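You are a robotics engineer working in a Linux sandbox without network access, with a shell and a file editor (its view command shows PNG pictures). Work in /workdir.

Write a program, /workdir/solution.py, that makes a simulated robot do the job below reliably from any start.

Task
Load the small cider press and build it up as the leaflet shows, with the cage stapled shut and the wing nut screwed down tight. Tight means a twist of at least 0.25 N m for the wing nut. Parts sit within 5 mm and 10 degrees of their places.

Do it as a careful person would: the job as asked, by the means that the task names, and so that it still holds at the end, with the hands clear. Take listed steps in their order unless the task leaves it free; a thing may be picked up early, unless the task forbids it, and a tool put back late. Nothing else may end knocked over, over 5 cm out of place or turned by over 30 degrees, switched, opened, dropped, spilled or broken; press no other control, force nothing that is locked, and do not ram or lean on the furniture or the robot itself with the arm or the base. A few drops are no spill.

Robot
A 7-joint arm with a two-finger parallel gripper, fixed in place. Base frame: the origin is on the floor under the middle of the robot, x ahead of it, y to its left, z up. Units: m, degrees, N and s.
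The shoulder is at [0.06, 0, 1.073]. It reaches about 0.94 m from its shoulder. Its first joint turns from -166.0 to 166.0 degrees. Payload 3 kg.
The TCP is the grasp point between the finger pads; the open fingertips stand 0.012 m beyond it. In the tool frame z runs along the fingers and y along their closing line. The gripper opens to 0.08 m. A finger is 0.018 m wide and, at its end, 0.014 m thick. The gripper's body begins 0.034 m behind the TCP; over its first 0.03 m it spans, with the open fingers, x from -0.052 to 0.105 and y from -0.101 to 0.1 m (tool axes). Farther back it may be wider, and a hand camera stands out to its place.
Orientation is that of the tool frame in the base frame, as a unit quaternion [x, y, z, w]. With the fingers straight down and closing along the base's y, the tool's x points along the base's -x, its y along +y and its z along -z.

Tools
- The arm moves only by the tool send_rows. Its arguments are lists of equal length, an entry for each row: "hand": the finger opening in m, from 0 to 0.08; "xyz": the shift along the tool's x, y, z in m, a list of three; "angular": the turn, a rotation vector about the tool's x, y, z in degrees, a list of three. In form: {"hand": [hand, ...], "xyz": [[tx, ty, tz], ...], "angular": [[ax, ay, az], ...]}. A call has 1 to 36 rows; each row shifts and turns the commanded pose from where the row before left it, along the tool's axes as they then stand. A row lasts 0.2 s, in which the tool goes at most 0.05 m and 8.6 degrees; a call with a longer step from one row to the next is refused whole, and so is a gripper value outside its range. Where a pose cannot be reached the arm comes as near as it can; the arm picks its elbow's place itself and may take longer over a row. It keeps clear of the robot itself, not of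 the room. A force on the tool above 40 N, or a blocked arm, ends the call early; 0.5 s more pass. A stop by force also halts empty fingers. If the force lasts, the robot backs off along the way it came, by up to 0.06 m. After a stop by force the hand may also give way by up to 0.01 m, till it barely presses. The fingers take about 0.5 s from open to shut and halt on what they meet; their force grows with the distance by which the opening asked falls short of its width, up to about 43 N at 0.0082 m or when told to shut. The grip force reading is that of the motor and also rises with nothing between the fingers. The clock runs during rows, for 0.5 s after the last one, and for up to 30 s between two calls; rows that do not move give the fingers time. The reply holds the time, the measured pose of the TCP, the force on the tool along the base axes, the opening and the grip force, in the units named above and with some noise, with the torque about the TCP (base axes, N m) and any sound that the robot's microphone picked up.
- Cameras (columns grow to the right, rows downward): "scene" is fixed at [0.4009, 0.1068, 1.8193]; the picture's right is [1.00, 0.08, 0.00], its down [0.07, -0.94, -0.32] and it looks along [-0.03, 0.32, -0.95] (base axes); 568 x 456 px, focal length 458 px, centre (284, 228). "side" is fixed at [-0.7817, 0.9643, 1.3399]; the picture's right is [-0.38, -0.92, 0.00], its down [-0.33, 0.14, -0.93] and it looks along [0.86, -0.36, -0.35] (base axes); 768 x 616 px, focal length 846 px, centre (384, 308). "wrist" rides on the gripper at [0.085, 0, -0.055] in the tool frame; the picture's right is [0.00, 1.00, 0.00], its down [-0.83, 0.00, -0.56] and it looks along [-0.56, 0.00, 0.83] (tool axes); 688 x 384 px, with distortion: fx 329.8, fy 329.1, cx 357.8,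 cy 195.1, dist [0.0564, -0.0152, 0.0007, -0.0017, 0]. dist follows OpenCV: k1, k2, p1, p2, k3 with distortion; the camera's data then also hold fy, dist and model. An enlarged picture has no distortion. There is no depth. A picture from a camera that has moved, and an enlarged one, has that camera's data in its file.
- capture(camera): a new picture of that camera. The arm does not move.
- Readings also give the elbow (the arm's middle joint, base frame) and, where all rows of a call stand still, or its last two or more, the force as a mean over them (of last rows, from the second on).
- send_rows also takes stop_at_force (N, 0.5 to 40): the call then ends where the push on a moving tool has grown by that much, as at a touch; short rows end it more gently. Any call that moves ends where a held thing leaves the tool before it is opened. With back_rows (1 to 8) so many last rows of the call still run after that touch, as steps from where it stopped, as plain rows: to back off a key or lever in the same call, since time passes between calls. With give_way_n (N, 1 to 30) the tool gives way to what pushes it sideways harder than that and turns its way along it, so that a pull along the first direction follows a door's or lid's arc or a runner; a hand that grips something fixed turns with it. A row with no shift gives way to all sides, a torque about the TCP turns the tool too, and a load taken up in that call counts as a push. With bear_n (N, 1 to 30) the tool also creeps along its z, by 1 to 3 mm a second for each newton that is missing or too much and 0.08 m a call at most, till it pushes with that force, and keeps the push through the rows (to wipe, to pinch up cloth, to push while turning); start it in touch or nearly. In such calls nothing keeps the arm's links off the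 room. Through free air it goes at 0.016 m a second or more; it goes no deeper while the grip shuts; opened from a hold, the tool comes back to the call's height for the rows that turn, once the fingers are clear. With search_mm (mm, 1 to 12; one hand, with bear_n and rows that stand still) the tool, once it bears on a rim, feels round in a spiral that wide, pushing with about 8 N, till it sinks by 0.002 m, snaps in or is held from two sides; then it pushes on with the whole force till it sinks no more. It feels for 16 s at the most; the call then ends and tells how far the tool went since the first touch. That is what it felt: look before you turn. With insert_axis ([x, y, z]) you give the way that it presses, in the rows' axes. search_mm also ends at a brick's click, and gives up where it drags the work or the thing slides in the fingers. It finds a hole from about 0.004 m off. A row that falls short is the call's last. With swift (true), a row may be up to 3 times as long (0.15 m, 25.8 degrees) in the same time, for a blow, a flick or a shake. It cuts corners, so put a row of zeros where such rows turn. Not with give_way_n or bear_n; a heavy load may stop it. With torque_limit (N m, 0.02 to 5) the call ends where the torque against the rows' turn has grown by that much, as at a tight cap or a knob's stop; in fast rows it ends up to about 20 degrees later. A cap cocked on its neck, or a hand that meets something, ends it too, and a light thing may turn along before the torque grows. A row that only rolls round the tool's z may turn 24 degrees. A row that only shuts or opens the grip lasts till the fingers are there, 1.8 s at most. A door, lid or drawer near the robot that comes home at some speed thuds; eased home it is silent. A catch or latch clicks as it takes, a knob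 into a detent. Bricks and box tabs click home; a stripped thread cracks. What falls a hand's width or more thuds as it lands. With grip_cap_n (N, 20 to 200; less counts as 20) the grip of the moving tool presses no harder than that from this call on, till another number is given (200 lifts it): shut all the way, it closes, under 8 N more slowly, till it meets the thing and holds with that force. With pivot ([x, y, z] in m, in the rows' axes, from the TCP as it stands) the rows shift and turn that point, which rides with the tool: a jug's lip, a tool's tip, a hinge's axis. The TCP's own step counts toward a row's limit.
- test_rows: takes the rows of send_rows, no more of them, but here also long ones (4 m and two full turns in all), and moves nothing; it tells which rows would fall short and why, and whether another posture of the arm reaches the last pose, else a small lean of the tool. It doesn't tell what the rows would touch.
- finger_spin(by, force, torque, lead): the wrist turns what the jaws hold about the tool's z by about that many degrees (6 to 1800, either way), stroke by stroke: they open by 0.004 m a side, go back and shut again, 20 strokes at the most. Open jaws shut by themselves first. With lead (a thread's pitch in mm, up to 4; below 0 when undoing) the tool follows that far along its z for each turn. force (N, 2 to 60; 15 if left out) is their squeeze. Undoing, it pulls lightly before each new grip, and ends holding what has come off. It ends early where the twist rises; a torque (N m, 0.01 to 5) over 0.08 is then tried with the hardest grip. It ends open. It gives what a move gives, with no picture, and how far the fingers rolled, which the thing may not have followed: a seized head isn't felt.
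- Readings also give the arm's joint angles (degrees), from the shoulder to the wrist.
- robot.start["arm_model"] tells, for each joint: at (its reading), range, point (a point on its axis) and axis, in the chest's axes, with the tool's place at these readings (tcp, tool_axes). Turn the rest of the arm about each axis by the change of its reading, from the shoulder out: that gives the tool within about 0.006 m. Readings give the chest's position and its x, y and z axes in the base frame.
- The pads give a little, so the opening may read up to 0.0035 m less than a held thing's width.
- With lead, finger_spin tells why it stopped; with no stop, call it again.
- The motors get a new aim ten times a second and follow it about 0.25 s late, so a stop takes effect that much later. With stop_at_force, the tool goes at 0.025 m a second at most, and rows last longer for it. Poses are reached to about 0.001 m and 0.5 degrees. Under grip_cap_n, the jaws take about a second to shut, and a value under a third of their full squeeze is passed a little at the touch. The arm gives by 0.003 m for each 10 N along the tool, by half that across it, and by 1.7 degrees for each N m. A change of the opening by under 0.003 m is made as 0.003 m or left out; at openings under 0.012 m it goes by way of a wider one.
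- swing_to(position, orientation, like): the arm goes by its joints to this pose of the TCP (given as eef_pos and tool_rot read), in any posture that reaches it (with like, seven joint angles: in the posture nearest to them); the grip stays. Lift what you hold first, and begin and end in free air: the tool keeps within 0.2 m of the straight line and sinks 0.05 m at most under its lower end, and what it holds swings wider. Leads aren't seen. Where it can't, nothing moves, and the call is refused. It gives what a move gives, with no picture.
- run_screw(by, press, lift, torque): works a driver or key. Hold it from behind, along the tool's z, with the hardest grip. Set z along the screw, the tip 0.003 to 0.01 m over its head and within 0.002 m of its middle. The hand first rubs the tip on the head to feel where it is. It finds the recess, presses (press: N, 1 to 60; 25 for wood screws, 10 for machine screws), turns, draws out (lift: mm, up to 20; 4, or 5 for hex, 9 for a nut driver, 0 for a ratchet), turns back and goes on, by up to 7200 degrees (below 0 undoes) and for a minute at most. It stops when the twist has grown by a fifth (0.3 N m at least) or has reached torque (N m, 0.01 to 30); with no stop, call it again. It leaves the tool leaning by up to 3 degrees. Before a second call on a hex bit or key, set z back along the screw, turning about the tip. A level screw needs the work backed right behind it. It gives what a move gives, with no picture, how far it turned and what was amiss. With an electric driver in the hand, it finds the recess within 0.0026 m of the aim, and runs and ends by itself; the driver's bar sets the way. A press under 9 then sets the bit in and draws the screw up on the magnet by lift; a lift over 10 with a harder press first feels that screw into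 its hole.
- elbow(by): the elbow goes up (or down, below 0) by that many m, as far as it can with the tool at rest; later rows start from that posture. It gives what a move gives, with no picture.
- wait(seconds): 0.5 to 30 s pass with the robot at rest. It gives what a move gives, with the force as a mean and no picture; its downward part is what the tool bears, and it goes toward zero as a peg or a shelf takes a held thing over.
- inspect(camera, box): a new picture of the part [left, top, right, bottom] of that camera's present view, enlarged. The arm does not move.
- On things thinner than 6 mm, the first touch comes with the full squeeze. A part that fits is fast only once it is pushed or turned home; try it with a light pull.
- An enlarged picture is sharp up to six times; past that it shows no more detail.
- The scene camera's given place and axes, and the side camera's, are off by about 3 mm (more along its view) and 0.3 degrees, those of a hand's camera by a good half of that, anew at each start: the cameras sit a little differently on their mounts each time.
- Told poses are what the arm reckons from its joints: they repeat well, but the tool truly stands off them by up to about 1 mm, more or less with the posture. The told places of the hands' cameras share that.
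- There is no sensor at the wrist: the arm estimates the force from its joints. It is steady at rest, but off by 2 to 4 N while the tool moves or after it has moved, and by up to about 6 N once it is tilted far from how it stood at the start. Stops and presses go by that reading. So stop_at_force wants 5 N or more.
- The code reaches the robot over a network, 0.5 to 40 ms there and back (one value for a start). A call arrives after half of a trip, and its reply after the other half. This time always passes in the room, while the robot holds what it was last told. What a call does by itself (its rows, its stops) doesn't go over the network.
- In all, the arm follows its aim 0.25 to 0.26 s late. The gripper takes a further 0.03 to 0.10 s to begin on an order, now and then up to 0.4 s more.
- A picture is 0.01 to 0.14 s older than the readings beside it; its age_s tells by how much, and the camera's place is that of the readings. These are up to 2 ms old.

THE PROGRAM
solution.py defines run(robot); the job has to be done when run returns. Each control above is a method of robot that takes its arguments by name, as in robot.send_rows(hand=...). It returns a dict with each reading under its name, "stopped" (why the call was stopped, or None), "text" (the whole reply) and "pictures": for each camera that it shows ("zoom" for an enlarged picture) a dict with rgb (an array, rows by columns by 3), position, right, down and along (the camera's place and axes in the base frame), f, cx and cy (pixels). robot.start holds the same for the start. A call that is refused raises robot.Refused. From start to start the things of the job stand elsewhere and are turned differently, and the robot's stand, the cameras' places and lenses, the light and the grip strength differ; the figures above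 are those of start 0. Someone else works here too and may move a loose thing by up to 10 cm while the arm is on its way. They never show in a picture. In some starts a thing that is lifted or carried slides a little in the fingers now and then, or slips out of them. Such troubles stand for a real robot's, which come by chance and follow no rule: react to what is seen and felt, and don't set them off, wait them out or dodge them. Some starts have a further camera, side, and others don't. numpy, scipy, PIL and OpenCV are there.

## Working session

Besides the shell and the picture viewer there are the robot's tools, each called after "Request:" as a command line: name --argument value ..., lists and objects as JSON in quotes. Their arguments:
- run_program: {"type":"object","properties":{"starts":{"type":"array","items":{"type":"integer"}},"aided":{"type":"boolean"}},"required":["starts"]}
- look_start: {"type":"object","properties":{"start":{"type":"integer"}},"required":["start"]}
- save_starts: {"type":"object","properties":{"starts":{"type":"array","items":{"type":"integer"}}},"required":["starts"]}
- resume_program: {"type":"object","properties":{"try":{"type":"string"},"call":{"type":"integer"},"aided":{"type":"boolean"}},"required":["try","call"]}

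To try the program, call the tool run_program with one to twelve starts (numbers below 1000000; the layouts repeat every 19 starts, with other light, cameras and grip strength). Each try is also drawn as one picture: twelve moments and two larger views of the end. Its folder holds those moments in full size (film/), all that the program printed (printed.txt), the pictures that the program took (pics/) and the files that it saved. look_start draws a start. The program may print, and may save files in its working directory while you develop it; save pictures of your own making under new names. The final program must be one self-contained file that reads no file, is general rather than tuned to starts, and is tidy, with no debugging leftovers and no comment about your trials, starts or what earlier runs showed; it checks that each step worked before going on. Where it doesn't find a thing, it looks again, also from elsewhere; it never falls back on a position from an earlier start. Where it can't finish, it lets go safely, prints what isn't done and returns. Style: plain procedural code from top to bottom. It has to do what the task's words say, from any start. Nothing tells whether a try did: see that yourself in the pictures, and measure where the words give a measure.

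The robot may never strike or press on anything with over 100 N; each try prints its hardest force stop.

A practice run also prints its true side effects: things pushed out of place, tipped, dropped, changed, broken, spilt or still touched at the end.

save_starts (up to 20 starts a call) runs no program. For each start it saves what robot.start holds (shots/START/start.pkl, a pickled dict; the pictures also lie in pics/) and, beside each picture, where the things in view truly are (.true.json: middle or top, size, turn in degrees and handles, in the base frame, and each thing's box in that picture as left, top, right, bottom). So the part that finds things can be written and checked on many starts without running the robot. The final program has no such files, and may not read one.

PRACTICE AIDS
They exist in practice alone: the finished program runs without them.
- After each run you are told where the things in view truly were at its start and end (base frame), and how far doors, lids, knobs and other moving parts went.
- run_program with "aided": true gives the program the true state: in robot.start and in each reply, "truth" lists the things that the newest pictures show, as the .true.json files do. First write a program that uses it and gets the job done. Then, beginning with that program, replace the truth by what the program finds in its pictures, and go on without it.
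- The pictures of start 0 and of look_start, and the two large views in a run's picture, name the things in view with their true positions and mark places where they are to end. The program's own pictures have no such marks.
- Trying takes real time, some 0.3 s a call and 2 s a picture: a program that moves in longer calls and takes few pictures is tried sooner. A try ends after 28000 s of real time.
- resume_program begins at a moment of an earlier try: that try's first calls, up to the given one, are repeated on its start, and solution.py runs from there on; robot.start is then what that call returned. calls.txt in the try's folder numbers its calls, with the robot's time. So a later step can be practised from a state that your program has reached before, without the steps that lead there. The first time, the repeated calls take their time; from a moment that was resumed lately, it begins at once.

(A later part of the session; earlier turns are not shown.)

View /workdir/runs/043_start32/tip.png

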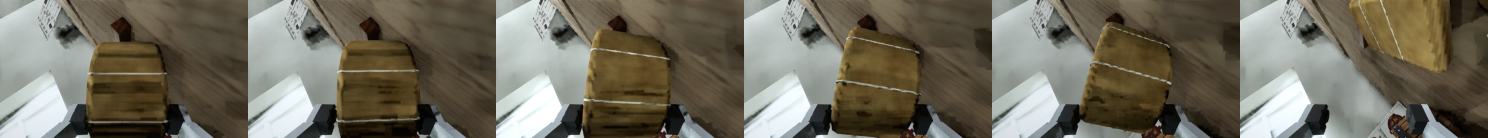

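```bash
cd /workdir && wc -l src/*.py && cat mk.sh && cat lg.sh
```

```text
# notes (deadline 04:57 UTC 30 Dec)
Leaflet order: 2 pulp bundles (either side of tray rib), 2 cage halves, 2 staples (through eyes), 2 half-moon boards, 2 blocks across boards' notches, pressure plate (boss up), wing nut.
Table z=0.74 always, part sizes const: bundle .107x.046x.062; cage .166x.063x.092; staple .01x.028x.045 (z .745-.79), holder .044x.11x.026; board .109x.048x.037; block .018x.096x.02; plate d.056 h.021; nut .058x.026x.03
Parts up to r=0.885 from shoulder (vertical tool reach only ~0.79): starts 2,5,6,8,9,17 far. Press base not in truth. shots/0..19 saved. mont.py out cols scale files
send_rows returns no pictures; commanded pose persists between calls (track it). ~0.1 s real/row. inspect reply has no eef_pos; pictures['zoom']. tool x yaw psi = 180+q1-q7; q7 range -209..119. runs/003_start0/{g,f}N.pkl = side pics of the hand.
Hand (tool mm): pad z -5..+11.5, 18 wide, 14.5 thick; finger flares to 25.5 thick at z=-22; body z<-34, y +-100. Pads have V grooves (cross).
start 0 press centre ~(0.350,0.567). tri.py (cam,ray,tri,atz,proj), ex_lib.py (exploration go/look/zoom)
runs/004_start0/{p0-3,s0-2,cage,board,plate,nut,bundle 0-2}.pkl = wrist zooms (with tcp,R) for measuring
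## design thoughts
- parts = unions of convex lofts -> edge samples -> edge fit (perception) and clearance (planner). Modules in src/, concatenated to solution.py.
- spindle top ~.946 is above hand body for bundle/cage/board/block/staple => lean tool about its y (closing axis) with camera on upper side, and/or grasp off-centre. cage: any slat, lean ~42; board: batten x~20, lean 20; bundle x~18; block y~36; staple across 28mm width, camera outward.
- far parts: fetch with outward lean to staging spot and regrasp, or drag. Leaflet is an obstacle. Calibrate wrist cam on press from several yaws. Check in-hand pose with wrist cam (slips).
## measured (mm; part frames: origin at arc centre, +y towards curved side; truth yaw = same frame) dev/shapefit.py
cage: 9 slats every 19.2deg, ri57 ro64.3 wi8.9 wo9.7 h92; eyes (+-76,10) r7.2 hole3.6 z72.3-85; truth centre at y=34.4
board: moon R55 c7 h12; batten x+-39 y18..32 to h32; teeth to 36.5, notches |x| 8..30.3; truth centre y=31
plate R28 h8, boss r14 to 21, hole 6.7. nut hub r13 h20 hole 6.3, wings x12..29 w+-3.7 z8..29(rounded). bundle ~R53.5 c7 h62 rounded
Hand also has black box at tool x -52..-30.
press (frame: rib along x, spout at -y; start0 = (353.2,566.1) yaw -45.1): R86 Ri82.3 rim top 52, floor ~40, bottom 36; spindle r6 top ~201 (tip r4, chamfer 4); rib w6.4 r8..52.5, thin rib w2.3 to 72; lugs at 45deg r67.5-76.6 +-6 (sloped tops); spout +-9 to y=-106
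stack (above table): bundle top 102, cage top 132, eyes 112-125, staple head 125-149, board plate 114, notch floor 134, block top 154, plate top 175, nut 175-205
bundle design R54 c8. staple: head 10x28x24, legs r2.4 at y+-10, 21 long pointed; grip width reads 0.028
leaflet: bottom edge 418 long, top 135 back, 270 high; yaw differs from press by some degrees
hand tool mm: body x+-18 z-34..-102 (hull maybe +-31 at -93); box x-52..-30 y+-16 z-81..-45; camera cube centre(92,0,-66) lowest(95,-49); link7 r44 z<-110, knob towards (+x,-y)
plan: cage approaches sideways low (bottom 14 above floor), overshoot 2mm inward to push bundle in. Board play +-1.5, block +-2. carry low, straight over the table.
src/a_head,b_shapes written; dev/load.py execs src/* and gives truth(s), start(s), from_truth
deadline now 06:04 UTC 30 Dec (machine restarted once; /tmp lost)
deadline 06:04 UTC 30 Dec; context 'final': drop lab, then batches
037 lab: nut righting OK; bundle tilted release FAILED (rolls off lower finger -> only tilt about its y); unchecked draw-back pushed a cage; stale neighbour blocks true pose in search
039 lab: corner-foot releases fail for bundle & board. NEW IDEA: line foot at 38deg; bundle: tip over with upper fingertip on an arc while hand swings upright; board: open wide. plate upside-down pick failed twice (why?), air release OK
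040 lab: board righting OK (upside down -> edge -> upright); bundle tip-over failed
041/042: fingertip tip-over of bundle fails (corner slips under pad). Now: stand on tip, pinch (20,42), balanced down=(-.62,-.16,-.77) (y -.45 -> falls flat; pinch 32,33 w/ y -.1 -> curved)
    19 src/a_head.py
   249 src/b_shapes.py
   373 src/c_arm.py
   209 src/d_vision.py
   185 src/e_find.py
   383 src/f_plan.py
   212 src/g_look.py
   259 src/h_handle.py
    98 src/i_run.py
  1987 total
#!/bin/sh
# mk.sh [extra dev files]: solution.py = src + trace + extras ; mk.sh final: src only
cd /workdir
if [ "$1" = final ]; then cat src/*.py > solution.py; else cat src/*.py dev/trace.py "$@" > solution.py; fi
python3 -m py_compile solution.py && wc -l solution.py
#!/bin/sh
# lg.sh RUNDIR... : short log
for d in "$@"; do echo "# $d"; grep -v "  \. \| press v\|refit v[0-9]* [a-z]* 0\.[789]\|hold v[0-9]* True.* 0\.[789][0-9]* w\|the force on the tool changed by\|! elbow" /workdir/runs/$d/log.txt | sed 's/ aside \[0. 0. 0.\]//; s/ skew (0, 0)//; s/PRINT //; s/^\[\([0-9]*\) [0-9]*s\]/\1/; s/ t [0-9.]*$//' | cut -c1-${W:-150}; done
```

```bash
cd /workdir && cat src/a_head.py src/b_shapes.py
```

```text
"""Load a small cider press and build it up as its leaflet shows.

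Every thing is modelled as a few convex solids. Their edges are fitted to the
pictures to find the parts, on the bench, in the hand and in the press, and the
same solids give the clearances from which grasps and ways are chosen.
Shapes are written in mm; everything else is in m, N and degrees.
"""
from itertools import product

import cv2
import numpy as np
from numpy.linalg import inv as inverse
from scipy.sparse.csgraph import dijkstra
from scipy.spatial import ConvexHull
from scipy.spatial.transform import Rotation

MM = 0.001
BENCH = 0.74


# ---------------------------------------------------------------- poses

def shift(x=0.0, y=0.0, z=0.0):
    pose = np.eye(4)
    pose[:3, 3] = x, y, z
    return pose


def turn(x=0.0, y=0.0, z=0.0):
    """The pose of a rotation vector in degrees."""
    pose = np.eye(4)
    pose[:3, :3] = cv2.Rodrigues(np.radians([x, y, z]))[0]
    return pose


def raised(pose, height):
    return shift(z=height) @ pose


def apply(pose, points):
    return np.asarray(points) @ pose[:3, :3].T + pose[:3, 3]


def rotation_of(pose):
    return Rotation.from_matrix(pose[:3, :3]).as_rotvec(degrees=True)


def yaw_of(pose):
    return np.degrees(np.arctan2(pose[1, 0], pose[0, 0]))


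def tilt_of(pose):
    return np.degrees(np.arccos(np.clip(pose[2, 2], -1, 1)))


def wrap(angle):
    return (angle + 180) % 360 - 180


def apart(a, b):
    """Distance and angle between two poses."""
    return np.linalg.norm(a[:3, 3] - b[:3, 3]), np.linalg.norm(rotation_of(inverse(a) @ b))


def between(a, b, share):
    out = a @ turn(*(share * rotation_of(inverse(a) @ b)))
    out[:3, 3] = a[:3, 3] + share * (b[:3, 3] - a[:3, 3])
    return out


def unit(vectors):
    return vectors / (np.linalg.norm(vectors, axis=-1, keepdims=True) + 1e-12)


# ---------------------------------------------------------------- shapes

def circle(radius, x=0, y=0, corners=32):
    angles = np.arange(corners) * 2 * np.pi / corners
    return np.c_[x + radius * np.cos(angles), y + radius * np.sin(angles)]


def rectangle(x0, x1, y0, y1):
    return np.array([[x0, y0], [x1, y0], [x1, y1], [x0, y1]], float)


def half_moon(radius, flat):
    first = np.arcsin(flat / radius)
    angles = np.linspace(first, np.pi - first, 17)
    return radius * np.c_[np.cos(angles), np.sin(angles)]


def spun(outline, angle):
    return outline @ turn(z=angle)[:2, :2].T


def level(outline, z):
    return np.c_[outline, np.full(len(outline), z)]


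def prism(outline, z0, z1):
    return np.vstack([level(outline, z0), level(outline, z1)])


def box(x0, x1, y0, y1, z0, z1):
    return prism(rectangle(x0, x1, y0, y1), z0, z1)


def loop(outline, z):
    """A closed line drawn on a level face."""
    return level(np.vstack([outline, outline[:1]]), z)


def make_shape(solids, lines=(), hoops=(), plain=(), step=1.5, crease=35):
    """Face planes and edge samples of the convex hulls of some point sets.

    An edge between faces that meet at less than the crease angle shows only
    as an outline. Lines are edges drawn on faces that look up, and hoops are
    edges drawn on faces that look away from the z axis. Plain solids show no edges.
    """
    edges, planes = [], []
    solids, shown = [*solids, *plain], len(solids)
    for number, points in enumerate(solids):
        hull = ConvexHull(points * MM)
        normals = hull.equations[:, :3]
        planes.append(np.unique(hull.equations.round(6), axis=0))
        for i, (corners, neighbours) in enumerate(zip(hull.simplices, hull.neighbors)):
            for k, j in enumerate(neighbours):
                bend = normals[i] @ normals[j]
                if i < j and bend < 0.99995 and number < shown:
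                    a, b = hull.points[np.delete(corners, k)]
                    edges.append((a, b, normals[i], normals[j], bend < np.cos(np.radians(crease))))
    up = np.array([0.0, 0.0, 1.0])
    for line in lines:
        edges += [(a * MM, b * MM, up, -up, True) for a, b in zip(line[:-1], line[1:])]
    for line in hoops:
        edges += [(a * MM, b * MM, *[unit((a + b) * [1, 1, 0])] * 2, True) for a, b in zip(line[:-1], line[1:])]
    a, b, left, right, sharp = map(np.array, zip(*edges))
    counts = np.maximum(1, np.round(np.linalg.norm(b - a, axis=1) / (step * MM))).astype(int)
    edge = np.repeat(np.arange(len(edges)), counts)
    share = np.concatenate([(np.arange(n) + 0.5) / n for n in counts])
    points = a[edge] + share[:, None] * (b - a)[edge]
    corners = np.vstack(solids) * MM
    cells = np.unique((points / (3 * MM)).round(), axis=0, return_index=True)[1]
    low, high = corners.min(0), corners.max(0)
    return dict(points=points, along=unit(b - a)[edge], left=left[edge], right=right[edge], sharp=sharp[edge],
                solids=[s * MM for s in solids], corners=corners, probes=np.vstack([corners, points[cells]]),
                planes=np.vstack(planes), first=np.cumsum([0] + [len(p) for p in planes[:-1]]),
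                low=low, high=high, middle=(low + high) / 2, radius=np.linalg.norm(high - low) / 2)


def rounded(x0, x1, y0, y1, z0, z1, r):
    """A box with its edges rounded off."""
    sets = [(r, r, 0), (r, 0, r), (0, r, r), (r, 0.3 * r, 0.3 * r), (0.3 * r, r, 0.3 * r), (0.3 * r, 0.3 * r, r)]
    return np.vstack([box(x0 + a, x1 - a, y0 + b, y1 - b, z0 + c, z1 - c) for a, b, c in sets])


def bundle_layer(inset, z):
    tips = np.array([[50.5 - inset, 8.9 + inset], [47 - inset, 8 + inset]])
    return level(np.vstack([half_moon(54 - inset, 12.5 + inset / 2), tips, tips * [-1, 1]]), z)


FLOOR, SPINDLE_TOP = 44, 201
SLAT_ANGLES = 19.2 * np.arange(-4, 5)
EYE_X, EYE_Y, EYE_TOP = 76, 10, 85
LEG_LENGTH = 21
UPRIGHT = (0, 0, -1)

SHAPES = {
    'press': make_shape(
        [np.vstack([prism(circle(6.1, corners=24), 48, SPINDLE_TOP - 4), level(circle(4.1, corners=24), SPINDLE_TOP)])],
        [loop(circle(radius, corners=48), 53) for radius in (86, 81.85)]
        + [loop(spun(rectangle(*r), a), 48) for r in ((8, 52.1, -6.5, 6.5), (52.1, 72.1, -2.5, 2.5)) for a in (0, 180)],
        plain=[prism(circle(85.9, corners=48), 36, 48), box(-12, 12, -106, -80, 36, 53)]
        + [prism(spun(rectangle(81, 84.3, -17, 17), a), 48, 52.9) for a in np.arange(0, 360, 22.5)]
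        + [np.vstack([level(spun(rectangle(66, 96, -10, 10), a), 0), level(spun(rectangle(66, 78, -10, 10), a), 36)]) for a in (-30, 90, 210)]),
    'leaflet': make_shape([np.array([[x, y, z] for x in (-209, 209) for y, z in ((0, 0), (0, 4), (135, 270), (190, 0))], float)],
                          step=4),
    'bundle': make_shape(
        [np.vstack([bundle_layer(*layer) for layer in ((5, 0), (1.5, 1.5), (0, 5), (0, 57), (1.5, 60.5), (5, 62))])],
        [level(np.array([[x, 12], [x, 47]]), 62) for x in (-18, 18)], crease=60),
    'cage': make_shape(
        [prism(spun(np.array([[-8.9, 57], [8.9, 57], [9.7, 64.3], [-9.7, 64.3]]), a), 0, 92) for a in SLAT_ANGLES]
        + [prism(circle(7.2, x, EYE_Y, 20), 72.3, EYE_TOP) for x in (-EYE_X, EYE_X)],
        [loop(circle(3.6, x, EYE_Y, 16), EYE_TOP) for x in (-EYE_X, EYE_X)],
        [level(half_moon(65.5, 5), z) for z in (11.5, 24.5, 72.5)]),
    'staple': make_shape(
        [rounded(-5, 5, -14, 14, 0, 24, 2.5)]
        + [np.vstack([prism(circle(2.4, 0, y, 12), 4 - LEG_LENGTH, 0), level(circle(0.7, 0, y, 12), -LEG_LENGTH)])
           for y in (-EYE_Y, EYE_Y)], step=0.8, crease=60),
    'holder': make_shape([box(-22, 22, -55, 55, 0, 26)]),
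    'board': make_shape(
        [prism(half_moon(55, 7), 0, 12), box(-39, 39, 18, 32, 12, 32)]
        + [box(x0, x1, 18, 32, 32, 36.5) for x0, x1 in ((-39, -30.3), (-8, 8), (30.3, 39))]),
    'block': make_shape([box(-9, 9, -48, 48, 0, 20)]),
    'plate': make_shape([prism(circle(28), 0, 8), prism(circle(14), 8, 21)], [loop(circle(6.7), 21)], step=1),
    'nut': make_shape([prism(circle(13), 0, 20), rounded(11, 29, -4, 4, 7.5, 30, 3), rounded(-29, -11, -4, 4, 7.5, 30, 3)],
                      [loop(circle(6.3), 20)], step=1, crease=60),
}

# The gripper in the tool frame: body, the box and the camera on it, and the last link. A finger is given at no opening.
HAND = make_shape([
    np.vstack([box(-15.5, 15.5, -92, 92, -35, -34), box(-18, 18, -101, 101, -102, -42), prism(circle(32, corners=12), -110, -92)]),
    box(-52, -29, -16, 16, -81, -44),
    np.array([[x, y, z] for x, z in ((95, -48), (109, -67), (89, -84), (74, -65)) for y in (-14, 14)], float),
    np.array([[x, y, z] for x, z in ((30, -92), (32, -101), (82, -79), (78, -69)) for y in (-6, 6)], float),
    prism(circle(45, corners=12), -220, -110), prism(spun(rectangle(0, 94, -30, 30), -45), -148, -110)], step=3)
FINGER = make_shape([
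    np.vstack([box(-9, 9, 0, 14.5, -5.5, 9.7), box(-6.7, 6.7, 0, 14.5, 0, 12)]),
    np.vstack([box(-9, 9, 7, 14.5, -6, -5.5), box(-10.3, 10.3, 10, 25.5, -34, -22)])])


def fingers(tool, opening):
    return [(FINGER, tool @ turn(z=angle) @ shift(y=opening / 2)) for angle in (0, 180)]


def gripper(tool, opening):
    return [(HAND, tool)] + fingers(tool, opening)


def body(thing):
    return SHAPES[thing['kind']], thing['pose']


def middle_of(thing):
    return apply(thing['pose'], SHAPES[thing['kind']]['middle'])


def resting(kind, down):
    """The pose of a part that lies on the level 0, with its middle over the origin and a direction of its frame pointing down."""
    down, shape = unit(np.add(down, [1e-6, 0, 0])), SHAPES[kind]
    pose = turn(*unit(np.cross(down, [0, 0, -1])) * np.degrees(np.arccos(-down[2])))
    return shift(*-apply(pose, shape['middle'])[:2], -apply(pose, shape['corners'])[:, 2].min()) @ pose


def down_of(thing):
    return -thing['pose'][2, :3]


def fallen(thing):
    return bool(tilt_of(thing['pose']) > 20)


def gap_to_points(shape, points, most):
    """Distance of the nearest point from a shape, in the shape's frame; never more than most."""
    near = points[((points > shape['low'] - most) & (points < shape['high'] + most)).all(1)]
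    if not len(near):
        return most
    heights = near @ shape['planes'][:, :3].T + shape['planes'][:, 3]
    return min(most, np.maximum.reduceat(heights, shape['first'], axis=1).min())


def clearance(movers, obstacles, most=0.02):
    """The least gap between two lists of (shape, pose); below 0 where they overlap."""
    for shape, pose in movers:
        centre = apply(pose, shape['middle'])
        for other, other_pose in obstacles:
            reach = max(most, 0.001)
            if np.linalg.norm(centre - apply(other_pose, other['middle'])) < shape['radius'] + other['radius'] + reach:
                relative = inverse(other_pose) @ pose
                most = min(most, gap_to_points(other, apply(relative, shape['probes']), reach),
                           gap_to_points(shape, apply(inverse(relative), other['probes']), reach))
    return most


def lowest(bodies):
    """Height of the lowest corner above the bench."""
    return min(apply(pose, shape['corners'])[:, 2].min() for shape, pose in bodies) - BENCH
```

```bash
cd /workdir && cat src/f_plan.py
```

```text
# ---------------------------------------------------------------- choosing grasps

ORDER = ('bundle', 'cage', 'staple', 'board', 'block', 'plate', 'nut')

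# Where the parts go in the press: x and z in mm; a second one goes opposite the first.
PLACES = dict(bundle=(0, FLOOR), cage=(0, FLOOR), staple=(EYE_X, FLOOR + EYE_TOP), board=(0, FLOOR + 62),
              block=(19.1, FLOOR + 94), plate=(0, FLOOR + 114), nut=(0, FLOOR + 145))
COUNTS = dict(bundle=2, cage=2, staple=2, board=2, block=2, plate=1, nut=1)

# The way into the press, as offsets (mm) from the place. The hand stops at the first and looks, and goes straight down from the last.
# A cage half pushes its bundle home, and comes down well clear of the tray's rib.
WAYS_IN = dict(
    bundle=[(0, 6, 28), (0, 3, 14), (0, 0, 9)],
    cage=[(0, 7, 24), (0, 5, 16), (0, -3, 15), (0, -3, 7), (0, 2, 6.5)],
    staple=[(0, 0, 30), (0, 0, 24)],
    board=[(0, 4, 42), (0, 0, 34)],
    block=[(0, 0, 16), (0, 0, 9)],
    plate=[(0, 0, 57), (0, 0, 51)],
    nut=[(0, 0, 22), (0, 0, 16)])

# Where the fingers can hold a part: the point (mm), the direction of the pads' faces, the width (mm) and a cost.
HOLDS = dict(
    bundle=[((0, 31, 52), 0, 46, 0)] + [((x, 30.5, 56), 0, 45, 0.3) for x in (-19, 19)],
    cage=[((*spun(np.array([0, 61.2]), a), 86), a, 9, abs(a) / 40) for a in SLAT_ANGLES[1:-1]],
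    staple=[((0, 0, 16), 0, 28, 0), ((0, 0, 22.5), 90, 10, 0.5)],
    board=[((x, 25, 32), 0, 14, abs(x) / 50) for x in (-32, -19.3, 0, 19.3, 32)] + [((0, 25, 44.7), 90, 16, 3)],
    block=[((0, y, 19.5), 90, 18, abs(y) / 50) for y in (-38, -30, -21, 0, 21, 30, 38)],
    plate=[((0, 0, 22.5), a, 28, 0) for a in range(0, 180, 20)],
    nut=[((0, 0, 16), 0, 26, 0), ((0, 0, 19), 90, 58, 1.5)])
# The same for a part that has fallen over: a point between the pads (mm), the line that they close along, and the width (mm).
PINCHES = dict(
    bundle=[((x, y, 31), (0, 0, 1), 61) for x, y in ((-20, 42), (20, 42), (0, 16))],
    cage=[((*spun(np.array([0, 61.2]), a), z), (*spun(np.array([0, 1]), a), 0), 8) for a in SLAT_ANGLES[[0, -1]] for z in (38, 52)]
    + [((x, 11, 78.6), (0, 0, 1), 13) for x in (-79, 79)],
    staple=[((0, 0, 15), (0, 1, 0), 28), ((0, 4, 18), (1, 0, 0), 10)],
    board=[((x, 30, 6), (0, 1, 0), 47) for x in (-15, 0, 15)] + [((0, 49, 6), (0, 0, 1), 12)]
    + [((0, 36.5, 18.3), (0, 0.68, -0.73), 51)],
    block=[((0, y, z), line, width) for y in (-39, -27, 27, 39) for z, line, width in ((19.5, (1, 0, 0), 18), (10, (0, 0, 1), 20))],
    plate=[((0, 0, 4), (*line, 0), 56) for line in circle(1, corners=12)[:6]] + [((0, 20, 4), (0, 0, 1), 8)],
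    nut=[((0, 0, 19), (*spun(np.array([1, 0]), a), 0), 58) for a in (0, 12, -12)] + [((x, 0, 19), (0, 0, 1), 22) for x in (-23, 23)])
# Each part's centre of mass (mm), and the ways of lying (see DOWNS) from which it is more easily righted than from the others.
BALANCE = dict(bundle=(0, 28, 31), cage=(0, 38, 48), staple=(0, 0, 10), board=(0, 26, 11.7), block=(0, 0, 10), plate=(0, 0, 7), nut=(0, 0, 12.5))
HANDIER = dict(bundle=[(0, -1, 0)], cage=[(0, 1, 0)], board=[(0, -0.92, 0.4)], block=[(0, 1, 0), (0, -1, 0)], nut=[(0.3, 1, 0), (-0.3, 1, 0)])
# Some parts lie on the lower finger while it is drawn out. They are let go so tilted that they are balanced on it and the bench.
TILTS = dict(bundle=[(0.62, -0.16, -0.77), (-0.62, -0.16, -0.77)], board=[(0, -0.79, -0.62)])
DRAW_BACK = 0.06  # how far the fingers go back from a part that is to roll over
NO_BETTER = 10  # the cost of setting a fallen part down as it lay
LEANS = (0, 9, -9, 17, -17, 24, -24, 31, -31, 38, -38, 45, -45, 52, 60)
TIPS = [(0, angle) for angle in (0, 4, -4, 8, -8, 12, -12)]
SKEWS = TIPS[:5] + [(angle, 0) for angle in (20, -20, 35, -35, 48, -48, 58, -58)]
FIRST_ROLL, LAST_ROLL = -135, 45  # of the last joint, in screwing


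def places_of(w, kind):
    x, z = PLACES[kind]
    return [w['press']['pose'] @ turn(z=180 * side) @ shift(x * MM, 0, z * MM) for side in range(COUNTS[kind])]


def free_places(w, kind):
    taken = [middle_of(thing) for thing in w['things'] if thing['kind'] == kind and thing.get('placed')]
    return [place for place in places_of(w, kind)
            if all(np.linalg.norm(apply(place, SHAPES[kind]['middle']) - point) > 0.015 for point in taken)]


def loose(w, kinds=ORDER):
    return [thing for thing in w['things'] if thing['kind'] in kinds and not thing.get('placed')]


def in_press(w, thing):
    return np.linalg.norm((middle_of(thing) - w['press']['pose'][:3, 3])[:2]) < 0.082


def on_bench(w, thing):
    return not in_press(w, thing) and (thing['kind'] != 'staple' or fallen(thing))


def twins(kind, pose):
    """The poses in which a part does the same in the press."""
    return [pose @ turn(z=angle) for angle in range(0, 360, 30 if kind in ('plate', 'nut') else SYMMETRY.get(kind, 360))]


def upright_grasps(kind):
    """The grasps of a standing part, in its frame. A long part should be seen along its longer side."""
    standing = resting(kind, UPRIGHT)
    for (point, yaw, width, cost), flip, lean in product(HOLDS[kind], (0, 180), LEANS):
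        pose = tool_pose(np.array(point) * MM, yaw + flip, lean)
        behind = max(0, (pose[:3, 3] - SHAPES[kind]['middle']) @ turn(z=yaw + flip)[:3, 0]) * dict(cage=1, block=0.2).get(kind, 0)
        yield dict(pose=pose, width=width * MM, lean=lean, pinch=False, spares=((0.014, 0), (0.006, 0.6)), release=standing, settled=standing,
                   later=0, cost=cost + abs(lean) / 70 + 0.15 * (lean < 0) + behind / 0.008)


def bench_room(tool, opening):
    """How much the hand at a pose has to spare above the bench."""
    return min(lowest([(HAND, tool)]) - 0.006, lowest(fingers(tool, opening)) - 0.0008)


def comes_to_rest(kind, downs):
    """For each direction of a part's frame that points down as it is let go, the one that does once it has rolled to rest."""
    arms = SHAPES[kind]['corners'] - np.array(BALANCE[kind]) * MM
    for _ in range(200):
        foot = arms[(downs @ arms.T).argmax(1)]
        downs = unit(downs - 0.02 * unit(foot - downs * (foot * downs).sum(1, keepdims=True)))
    return downs


def better_attitudes(kind, down):
    """The ways to let a fallen part go so that it surely comes upright, or at least lies handier than it does.

    Returns the directions that point down as it is let go, those that do at rest, and the costs. The first leaves it as it is.
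    """
    aims = unit(np.array([UPRIGHT, *HANDIER.get(kind, [])], float))
    handy = (aims @ down).max() > 0.85
    aims = aims[:0 if kind == 'staple' else 1 if handy else None]
    heights, angles = np.linspace(-1, 1, 2000), 2.39996 * np.arange(2000)
    downs = np.vstack([aims, np.c_[np.sqrt(1 - heights ** 2)[:, None] * np.c_[np.cos(angles), np.sin(angles)], heights]])
    rests, found = comes_to_rest(kind, downs), [(down, down, NO_BETTER)]
    for number, aim in enumerate(aims):
        tilts = downs[(downs @ downs[rests @ aim < 0.95].T).max(1) < np.cos(0.13)]
        if number == 0 and kind in TILTS:
            tilts = unit(np.array(TILTS[kind])) if handy else []
        found += [(new, aim, 2.0 * (number > 0) + np.linalg.norm(new - aim) * 2) for new in tilts]
    return map(np.array, zip(*found))


def roll_opening(kind, width):
    return width + dict(bundle=0.006, board=0.024).get(kind, 0.012)


def best_release(kind, pose, width, attitudes):
    """How best to set a fallen part down by a grasp: its pose as it is let go, its pose at rest, and the cost.

    Where the hand would meet the bench first, the part is let go a little above it.
    """
    downs, aims, costs = attitudes
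    depths = [(apply(frame, shape['corners']) @ downs.T).max(0)
              for shape, frame in [(SHAPES[kind], np.eye(4))] + gripper(pose, roll_opening(kind, width))]
    falls = np.max([depths[0], depths[1] + 0.008, depths[2] + 0.004, depths[3] + 0.004], axis=0) - depths[0]
    leans = np.degrees(np.arccos(np.clip(downs @ pose[:3, 2], -1, 1)))
    costs = np.r_[costs[0], np.where((falls < 0.035) & (leans < 86), costs + falls / 0.015 + (leans / 60) ** 2, np.inf)[1:]]
    best = costs.argmin()
    release = resting(kind, downs[best])
    corners = apply(release, SHAPES[kind]['corners'])
    foot, aim = shift(*corners[corners[:, 2].argmin()]), release[:3, :3] @ aims[best]
    settled = foot @ turn(*unit(np.cross(aim, UPRIGHT)) * np.degrees(np.arccos(min(1, -aim[2])))) @ inverse(foot) @ release
    settled[2, 3] -= apply(settled, SHAPES[kind]['corners'])[:, 2].min()
    return raised(release, falls[best] * (best > 0)), settled, costs[best]


def fallen_grasps(kind, down):
    """The grasps of a fallen part, each with the best way to set it down again."""
    lying, attitudes = raised(resting(kind, down), BENCH), list(better_attitudes(kind, down))
    for (point, line, width), flip, lean in product(PINCHES[kind], (1, -1), LEANS):
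        point, line = apply(lying, np.array(point) * MM), flip * lying[:3, :3] @ unit(np.array(line))
        if abs(line[2]) < 0.45:
            tool = tool_pose(point, np.degrees(np.arctan2(line[0], -line[1]))) @ turn(x=-np.degrees(np.arcsin(line[2])))
            tool = tool @ shift(z=min(0, bench_room(tool @ turn(y=lean), width * MM + 0.008) - 0.0008) / -tool[2, 2]) @ turn(y=lean)
            x, _, z = apply(inverse(tool), point)
            spares = [(spare, cost) for spare, cost in ((0.014, 0), (0.026, 0.2), (0.006, 0.6)) if abs(x) < 0.008 and z < 0.0095
                      and column_room(gripper(tool, width * MM + spare), [(SHAPES[kind], lying)], 0.001, 0.001) >= 0.001]
            if spares:
                pose = inverse(lying) @ tool
                release, settled, later = best_release(kind, pose, width * MM, attitudes)
                yield dict(pose=pose, width=width * MM, lean=lean, pinch=True, spares=spares, release=release, settled=settled, later=later,
                           cost=abs(lean) / 140 + np.hypot(x, z) / 0.015 + (180 - tilt_of(pose)) / 60 * (kind in ('staple', 'block')))


def grasps_of(w, thing):
    """The grasps of a part as it lies, the cheapest first."""
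    kind, key = thing['kind'], (thing['kind'], *down_of(thing).round(1) * fallen(thing))
    if key not in w['grasps']:
        grasps = fallen_grasps(kind, down_of(thing)) if fallen(thing) else upright_grasps(kind)
        grasps = [g for g in grasps if clearance(gripper(g['pose'], g['width'] + 0.005), [(SHAPES[kind], np.eye(4))]) > 0.0004]
        w['grasps'][key] = sorted(grasps, key=lambda grasp: grasp['cost'])
    return w['grasps'][key]


def column_room(bodies, obstacles, least, most):
    """The least gap, up to most, that some bodies have on a way straight up; it stops at one under the least."""
    for height in (0, 0.02, 0.05, 0.09, 0.01, 0.035, 0.07, 0.12):
        most = clearance([(shape, raised(pose, height)) for shape, pose in bodies], obstacles, most)
        if most < least:
            break
    return most


def tightness(w, tool, opening, obstacles, least=0.0006):
    """0 where the arm has ample room to come straight down to a pose, more where it has less, and infinite where it can't.

    The fingers need the least room given.
    """
    if bench_room(tool, opening) < 0:
        return np.inf
    stretches = [wrist_distance(w['chain'], raised(tool, height)) for height in (0, 0.1, 0.2)]
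    if max(stretches[:2]) > REACH:
        return np.inf
    hand_room = column_room([(HAND, tool)], obstacles, 0.003, 0.009)
    if hand_room < 0.003:
        return np.inf
    finger_room = column_room(fingers(tool, opening), obstacles, least, 0.003)
    joints = posture(w['chain'], tool)
    arm_room = 0 if joints is None else arm_clearance(w['chain'], joints, obstacles, 0.02)
    if finger_room < least or arm_room < 0.005:
        return np.inf
    above = posture(w['chain'], raised(tool, 0.07))
    if above is None or abs(above[6] - joints[6]) > 45:
        return np.inf
    return ((0.009 - hand_room) / 0.004 + (0.003 - finger_room) / 0.002 + max(0, 0.0006 - finger_room) / 0.0007 + (0.02 - arm_room) / 0.01
            + max(0, max(stretches) - 0.69) / 0.03 + max(0, 25 - joints[5]) / 12 + max(0, abs(joints[6] + 45) - 140) / 30)


def way_out(w, thing, pose, tool, width):
    """The level shift that a part needs before it can be lifted straight up, or None."""
    if not on_bench(w, thing):
        return np.zeros(3)
    obstacles, part = obstacles_of(w, [thing]), [(SHAPES[thing['kind']], pose)]
    least = min(clearance([(part[0][0], raised(pose, 0.002))], obstacles, 0.002), 0.002) - 0.0005
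    if column_room([(part[0][0], raised(pose, 0.004))], obstacles, least, 0.002) >= least:
        return np.zeros(3)
    outward = bearing_from(w['press']['pose'], apply(pose, part[0][0]['middle']))
    for length in (0.01, 0.02, 0.035):
        for angle in (0, 40, -40, 80, -80):
            aside = length * turn(z=outward + angle)[:3, 0]
            if max(wrist_distance(w['chain'], shift(*aside) @ raised(tool, height)) for height in (0, 0.1)) > REACH:
                continue
            ways = [[(shape, shift(*(share * aside + [0, 0, 0.002])) @ p) for shape, p in part + gripper(tool, width)] for share in (0.3, 0.65, 1)]
            if all(clearance(bodies, obstacles, 0.002) >= least for bodies in ways) and column_room(ways[-1], obstacles, 0.003, 0.003) >= 0.003:
                return aside
    return None


def bearing_from(pose, point):
    return np.degrees(np.arctan2(point[1] - pose[1, 3], point[0] - pose[0, 3]))


def gripped(thing, grasp, skew):
    """A part's pose once the fingers have closed on it, turning and tipping it by the two angles of the skew."""
    tool = thing['pose'] @ grasp['pose']
    tip = turn(*skew[1] * np.cross(tool[:3, 1], [0, 0, 1]))
    return shift(*tool[:3, 3]) @ turn(z=skew[0]) @ tip @ shift(*-tool[:3, 3]) @ thing['pose']


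def tool_for(pick):
    tool = gripped(pick['thing'], pick['grasp'], pick['skew']) @ pick['grasp']['pose']
    return raised(tool, max(0, -bench_room(tool, pick['opening'])))


def cost_of_skew(skew):
    return abs(skew[0]) / 12 + abs(skew[1]) / 3


def pick_option(w, thing, grasp, skew=(0, 0)):
    """How to pick a part up by a grasp, or None."""
    tool = gripped(thing, grasp, skew) @ grasp['pose']
    if wrist_distance(w['chain'], tool) > REACH:
        return None
    pose, obstacles = gripped(thing, grasp, (skew[0], 0)), obstacles_of(w, [thing])
    angle = np.radians(abs(skew[0]) + abs(skew[1]))
    for spare, cost in grasp['spares']:
        opening = max(grasp['width'] / np.cos(angle) + 0.02 * np.tan(angle) + spare, 0.014)
        if opening > 0.08 or clearance(gripper(tool, opening), [body(thing)], 0.002) < 0.0003:
            continue
        cost += tightness(w, tool, opening, obstacles) + cost_of_skew(skew)
        swept = [(SHAPES[thing['kind']], gripped(thing, grasp, (share * skew[0], 0))) for share in (0.33, 0.67, 1) if skew[0]]
        if np.isfinite(cost) and clearance(swept, obstacles, 0.002) >= 0.002:
            aside = way_out(w, thing, pose, tool, grasp['width'])
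            if aside is not None:
                return dict(thing=thing, grasp=grasp, skew=skew, opening=opening, aside=aside, cost=cost + grasp['cost'])
    return None


def release_opening(width):
    return max(width + 0.004, 0.013)


def set_down_pose(w, kind, place):
    """Where a part is let go: a little off the tray's rib. The second bundle leaves room for a finger beside the first."""
    offset = dict(bundle=0.8, cage=0.7, board=0.5).get(kind, 0) * MM
    for first in w['things']:
        if kind == first['kind'] == 'bundle' and first.get('placed'):
            ends = apply(inverse(place) @ first['pose'], [[-0.025, 0, 0], [0.025, 0, 0]])
            offset = np.clip(0.0032 + ends[:, 1].max(), 0.001, 0.005)
    return place @ shift(y=offset)


def cost_of_placing(w, thing, grasp, goal):
    """How tight it is to put a part at a goal in the press by a grasp. The fingers may just touch its neighbours as they open."""
    kind, obstacles, opening = thing['kind'], obstacles_of(w, [thing]), release_opening(grasp['width'])
    pose = set_down_pose(w, kind, goal)
    cost = tightness(w, pose @ grasp['pose'], opening, obstacles, -0.001)
    aside = pose @ shift(y=WAYS_IN[kind][0][1] * MM, z=min(WAYS_IN[kind][0][2], 25) * MM)
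    return max(cost, tightness(w, aside @ grasp['pose'], grasp['width'], obstacles)) if np.isfinite(cost) else cost


def best_goal(w, thing, grasp, places, start):
    """The cheapest (cost, goal) at which a part, coming from the tool pose start, can be put into one of the places."""
    kind, best = thing['kind'], (np.inf, None)
    for goal in (twin for place in places for twin in twins(kind, place)):
        cost = cost_of_placing(w, thing, grasp, goal)
        if cost < best[0]:
            tool = set_down_pose(w, kind, goal) @ grasp['pose']
            turning = abs(state_of(w['chain'], tool, posture(w['chain'], tool))[3] - start[3]) / PER_DEGREE
            cost += turning / 600 + turning ** 2 * abs(grasp['lean']) / 1.5e6
            best = min(best, (cost, goal), key=lambda b: b[0])
    return best


def plan_direct(w, things, places, skews=((0, 0),)):
    """The best way to take one of some parts straight to one of the places, or None."""
    best, choices = None, [(skew, grasp, thing) for thing in things for skew in skews[:1 if fallen(thing) else None]
                           for grasp in grasps_of(w, thing) if tilt_of(grasp['pose']) > 105]
    for skew, grasp, thing in sorted(choices, key=lambda c: cost_of_skew(c[0]) + c[1]['cost']):
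        if best and grasp['cost'] + cost_of_skew(skew) + 0.3 >= best['cost']:
            break
        pick = pick_option(w, thing, grasp, skew)
        if pick and (best is None or pick['cost'] < best['cost']):
            tool = tool_for(pick)
            pick['cost'] += best_goal(w, thing, grasp, places, state_of(w['chain'], tool, posture(w['chain'], tool)))[0]
            if pick['cost'] < (best['cost'] if best else np.inf):
                best = pick
    return best


def best_pick(w, thing, enough=0.0):
    """The best way to pick a part up and set it down elsewhere, or None; the search ends at one that costs no more than enough."""
    best = None
    for skew, grasp in product(SKEWS[:1 if fallen(thing) else None], grasps_of(w, thing)):
        if best is None or enough < best['cost'] > grasp['cost'] + grasp['later'] + cost_of_skew(skew):
            pick = pick_option(w, thing, grasp, skew)
            if pick and (best is None or pick['cost'] + grasp['later'] < best['cost']):
                best = dict(pick, cost=pick['cost'] + grasp['later'])
    return best


def best_placings(w, thing, places):
    """The few cheapest (cost, grasp) for putting a part into the press, or for righting it, wherever it comes from."""
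    found, goals = [], [twin for place in places for twin in twins(thing['kind'], place)[::3 if thing['kind'] in ('plate', 'nut') else 1]]
    for grasp in grasps_of(w, thing):
        if len(found) > 3 and grasp['cost'] > found[3][0]:
            break
        costs = [cost_of_placing(w, thing, grasp, goal) for goal in goals if tilt_of(grasp['pose']) > 105]
        cost = grasp['cost'] + min(*costs, np.inf, 3 + grasp['later'] if fallen(thing) and grasp['later'] < NO_BETTER else np.inf)
        if np.isfinite(cost):
            found = sorted(found + [(cost, grasp)], key=lambda f: f[0])
    return [(cost, grasp) for cost, grasp in found[:4] if cost < found[0][0] + 1]


def built_up_to(w, kind):
    """The world as it will be when it is the turn of a kind of part."""
    done = ORDER[:ORDER.index(kind)]
    things = [thing for thing in w['things'] if thing['kind'] not in done]
    return dict(w, things=things + [dict(kind=k, pose=place, placed=True) for k in done for place in places_of(w, k)])


def spot_on_bench(w, thing, grasp):
    """A free pose on the bench at which a part can be set down by a grasp, and from which it is well taken on; or None."""
    kind, shape, chain = thing['kind'], SHAPES[thing['kind']], w['chain']
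    rest, settled = grasp['release'], grasp['settled']
    later, obstacles = built_up_to(w, kind), obstacles_of(w, [thing])
    later['things'] = [other for other in later['things'] if other is not thing]
    placings = best_placings(later, dict(kind=kind, pose=settled), free_places(w, kind))
    tool = w['tool'] if thing is w['held'] else thing['pose'] @ grasp['pose']
    yaw = twist_and_lean(tool)[0] - twist_and_lean(rest @ grasp['pose'])[0]
    choices = []
    for point in shifts_within(0.6, 0.035) + w['press']['pose'][:3, 3]:
        radius, from_press = bearing(chain, point)[1], np.linalg.norm(point - w['press']['pose'][:3, 3])
        if 0.42 < radius < 0.76 and from_press > 0.2 and cv2.pointPolygonTest(w['bench'], point[:2], True) > shape['radius'] - 0.02:
            cost = 3 * np.linalg.norm(point[:2] - tool[:2, 3]) + 4 * abs(radius - 0.58)
            choices += [(cost + abs(wrap(angle)) / 200, shift(*point) @ turn(z=yaw + angle)) for angle in range(0, 360, 20)]
    best = np.inf, None
    for cost, spot in sorted(choices, key=lambda c: c[0]):
        if cost > best[0] - 1:
            break
        room = clearance([(shape, spot @ settled)], obstacles, 0.06 if grasp['pinch'] else 0.035)
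        if room >= 0.035:
            tools = [spot @ rest @ grasp['pose'] @ shift(z=-back) for back in (0, DRAW_BACK)[:1 + grasp['pinch']]]
            cost += max(tightness(w, tool, grasp['width'] + 0.006, obstacles) for tool in tools) + grasp['pinch'] * (0.06 - room) / 0.02
            if cost < best[0]:
                picks = [(placing - g['cost'], pick_option(later, dict(kind=kind, pose=spot @ settled), g)) for placing, g in placings]
                cost += min([placing + pick['cost'] - placings[0][0] for placing, pick in picks if pick], default=np.inf)
                best = min(best, (cost, spot @ rest), key=lambda c: c[0])
    return best[1]
```

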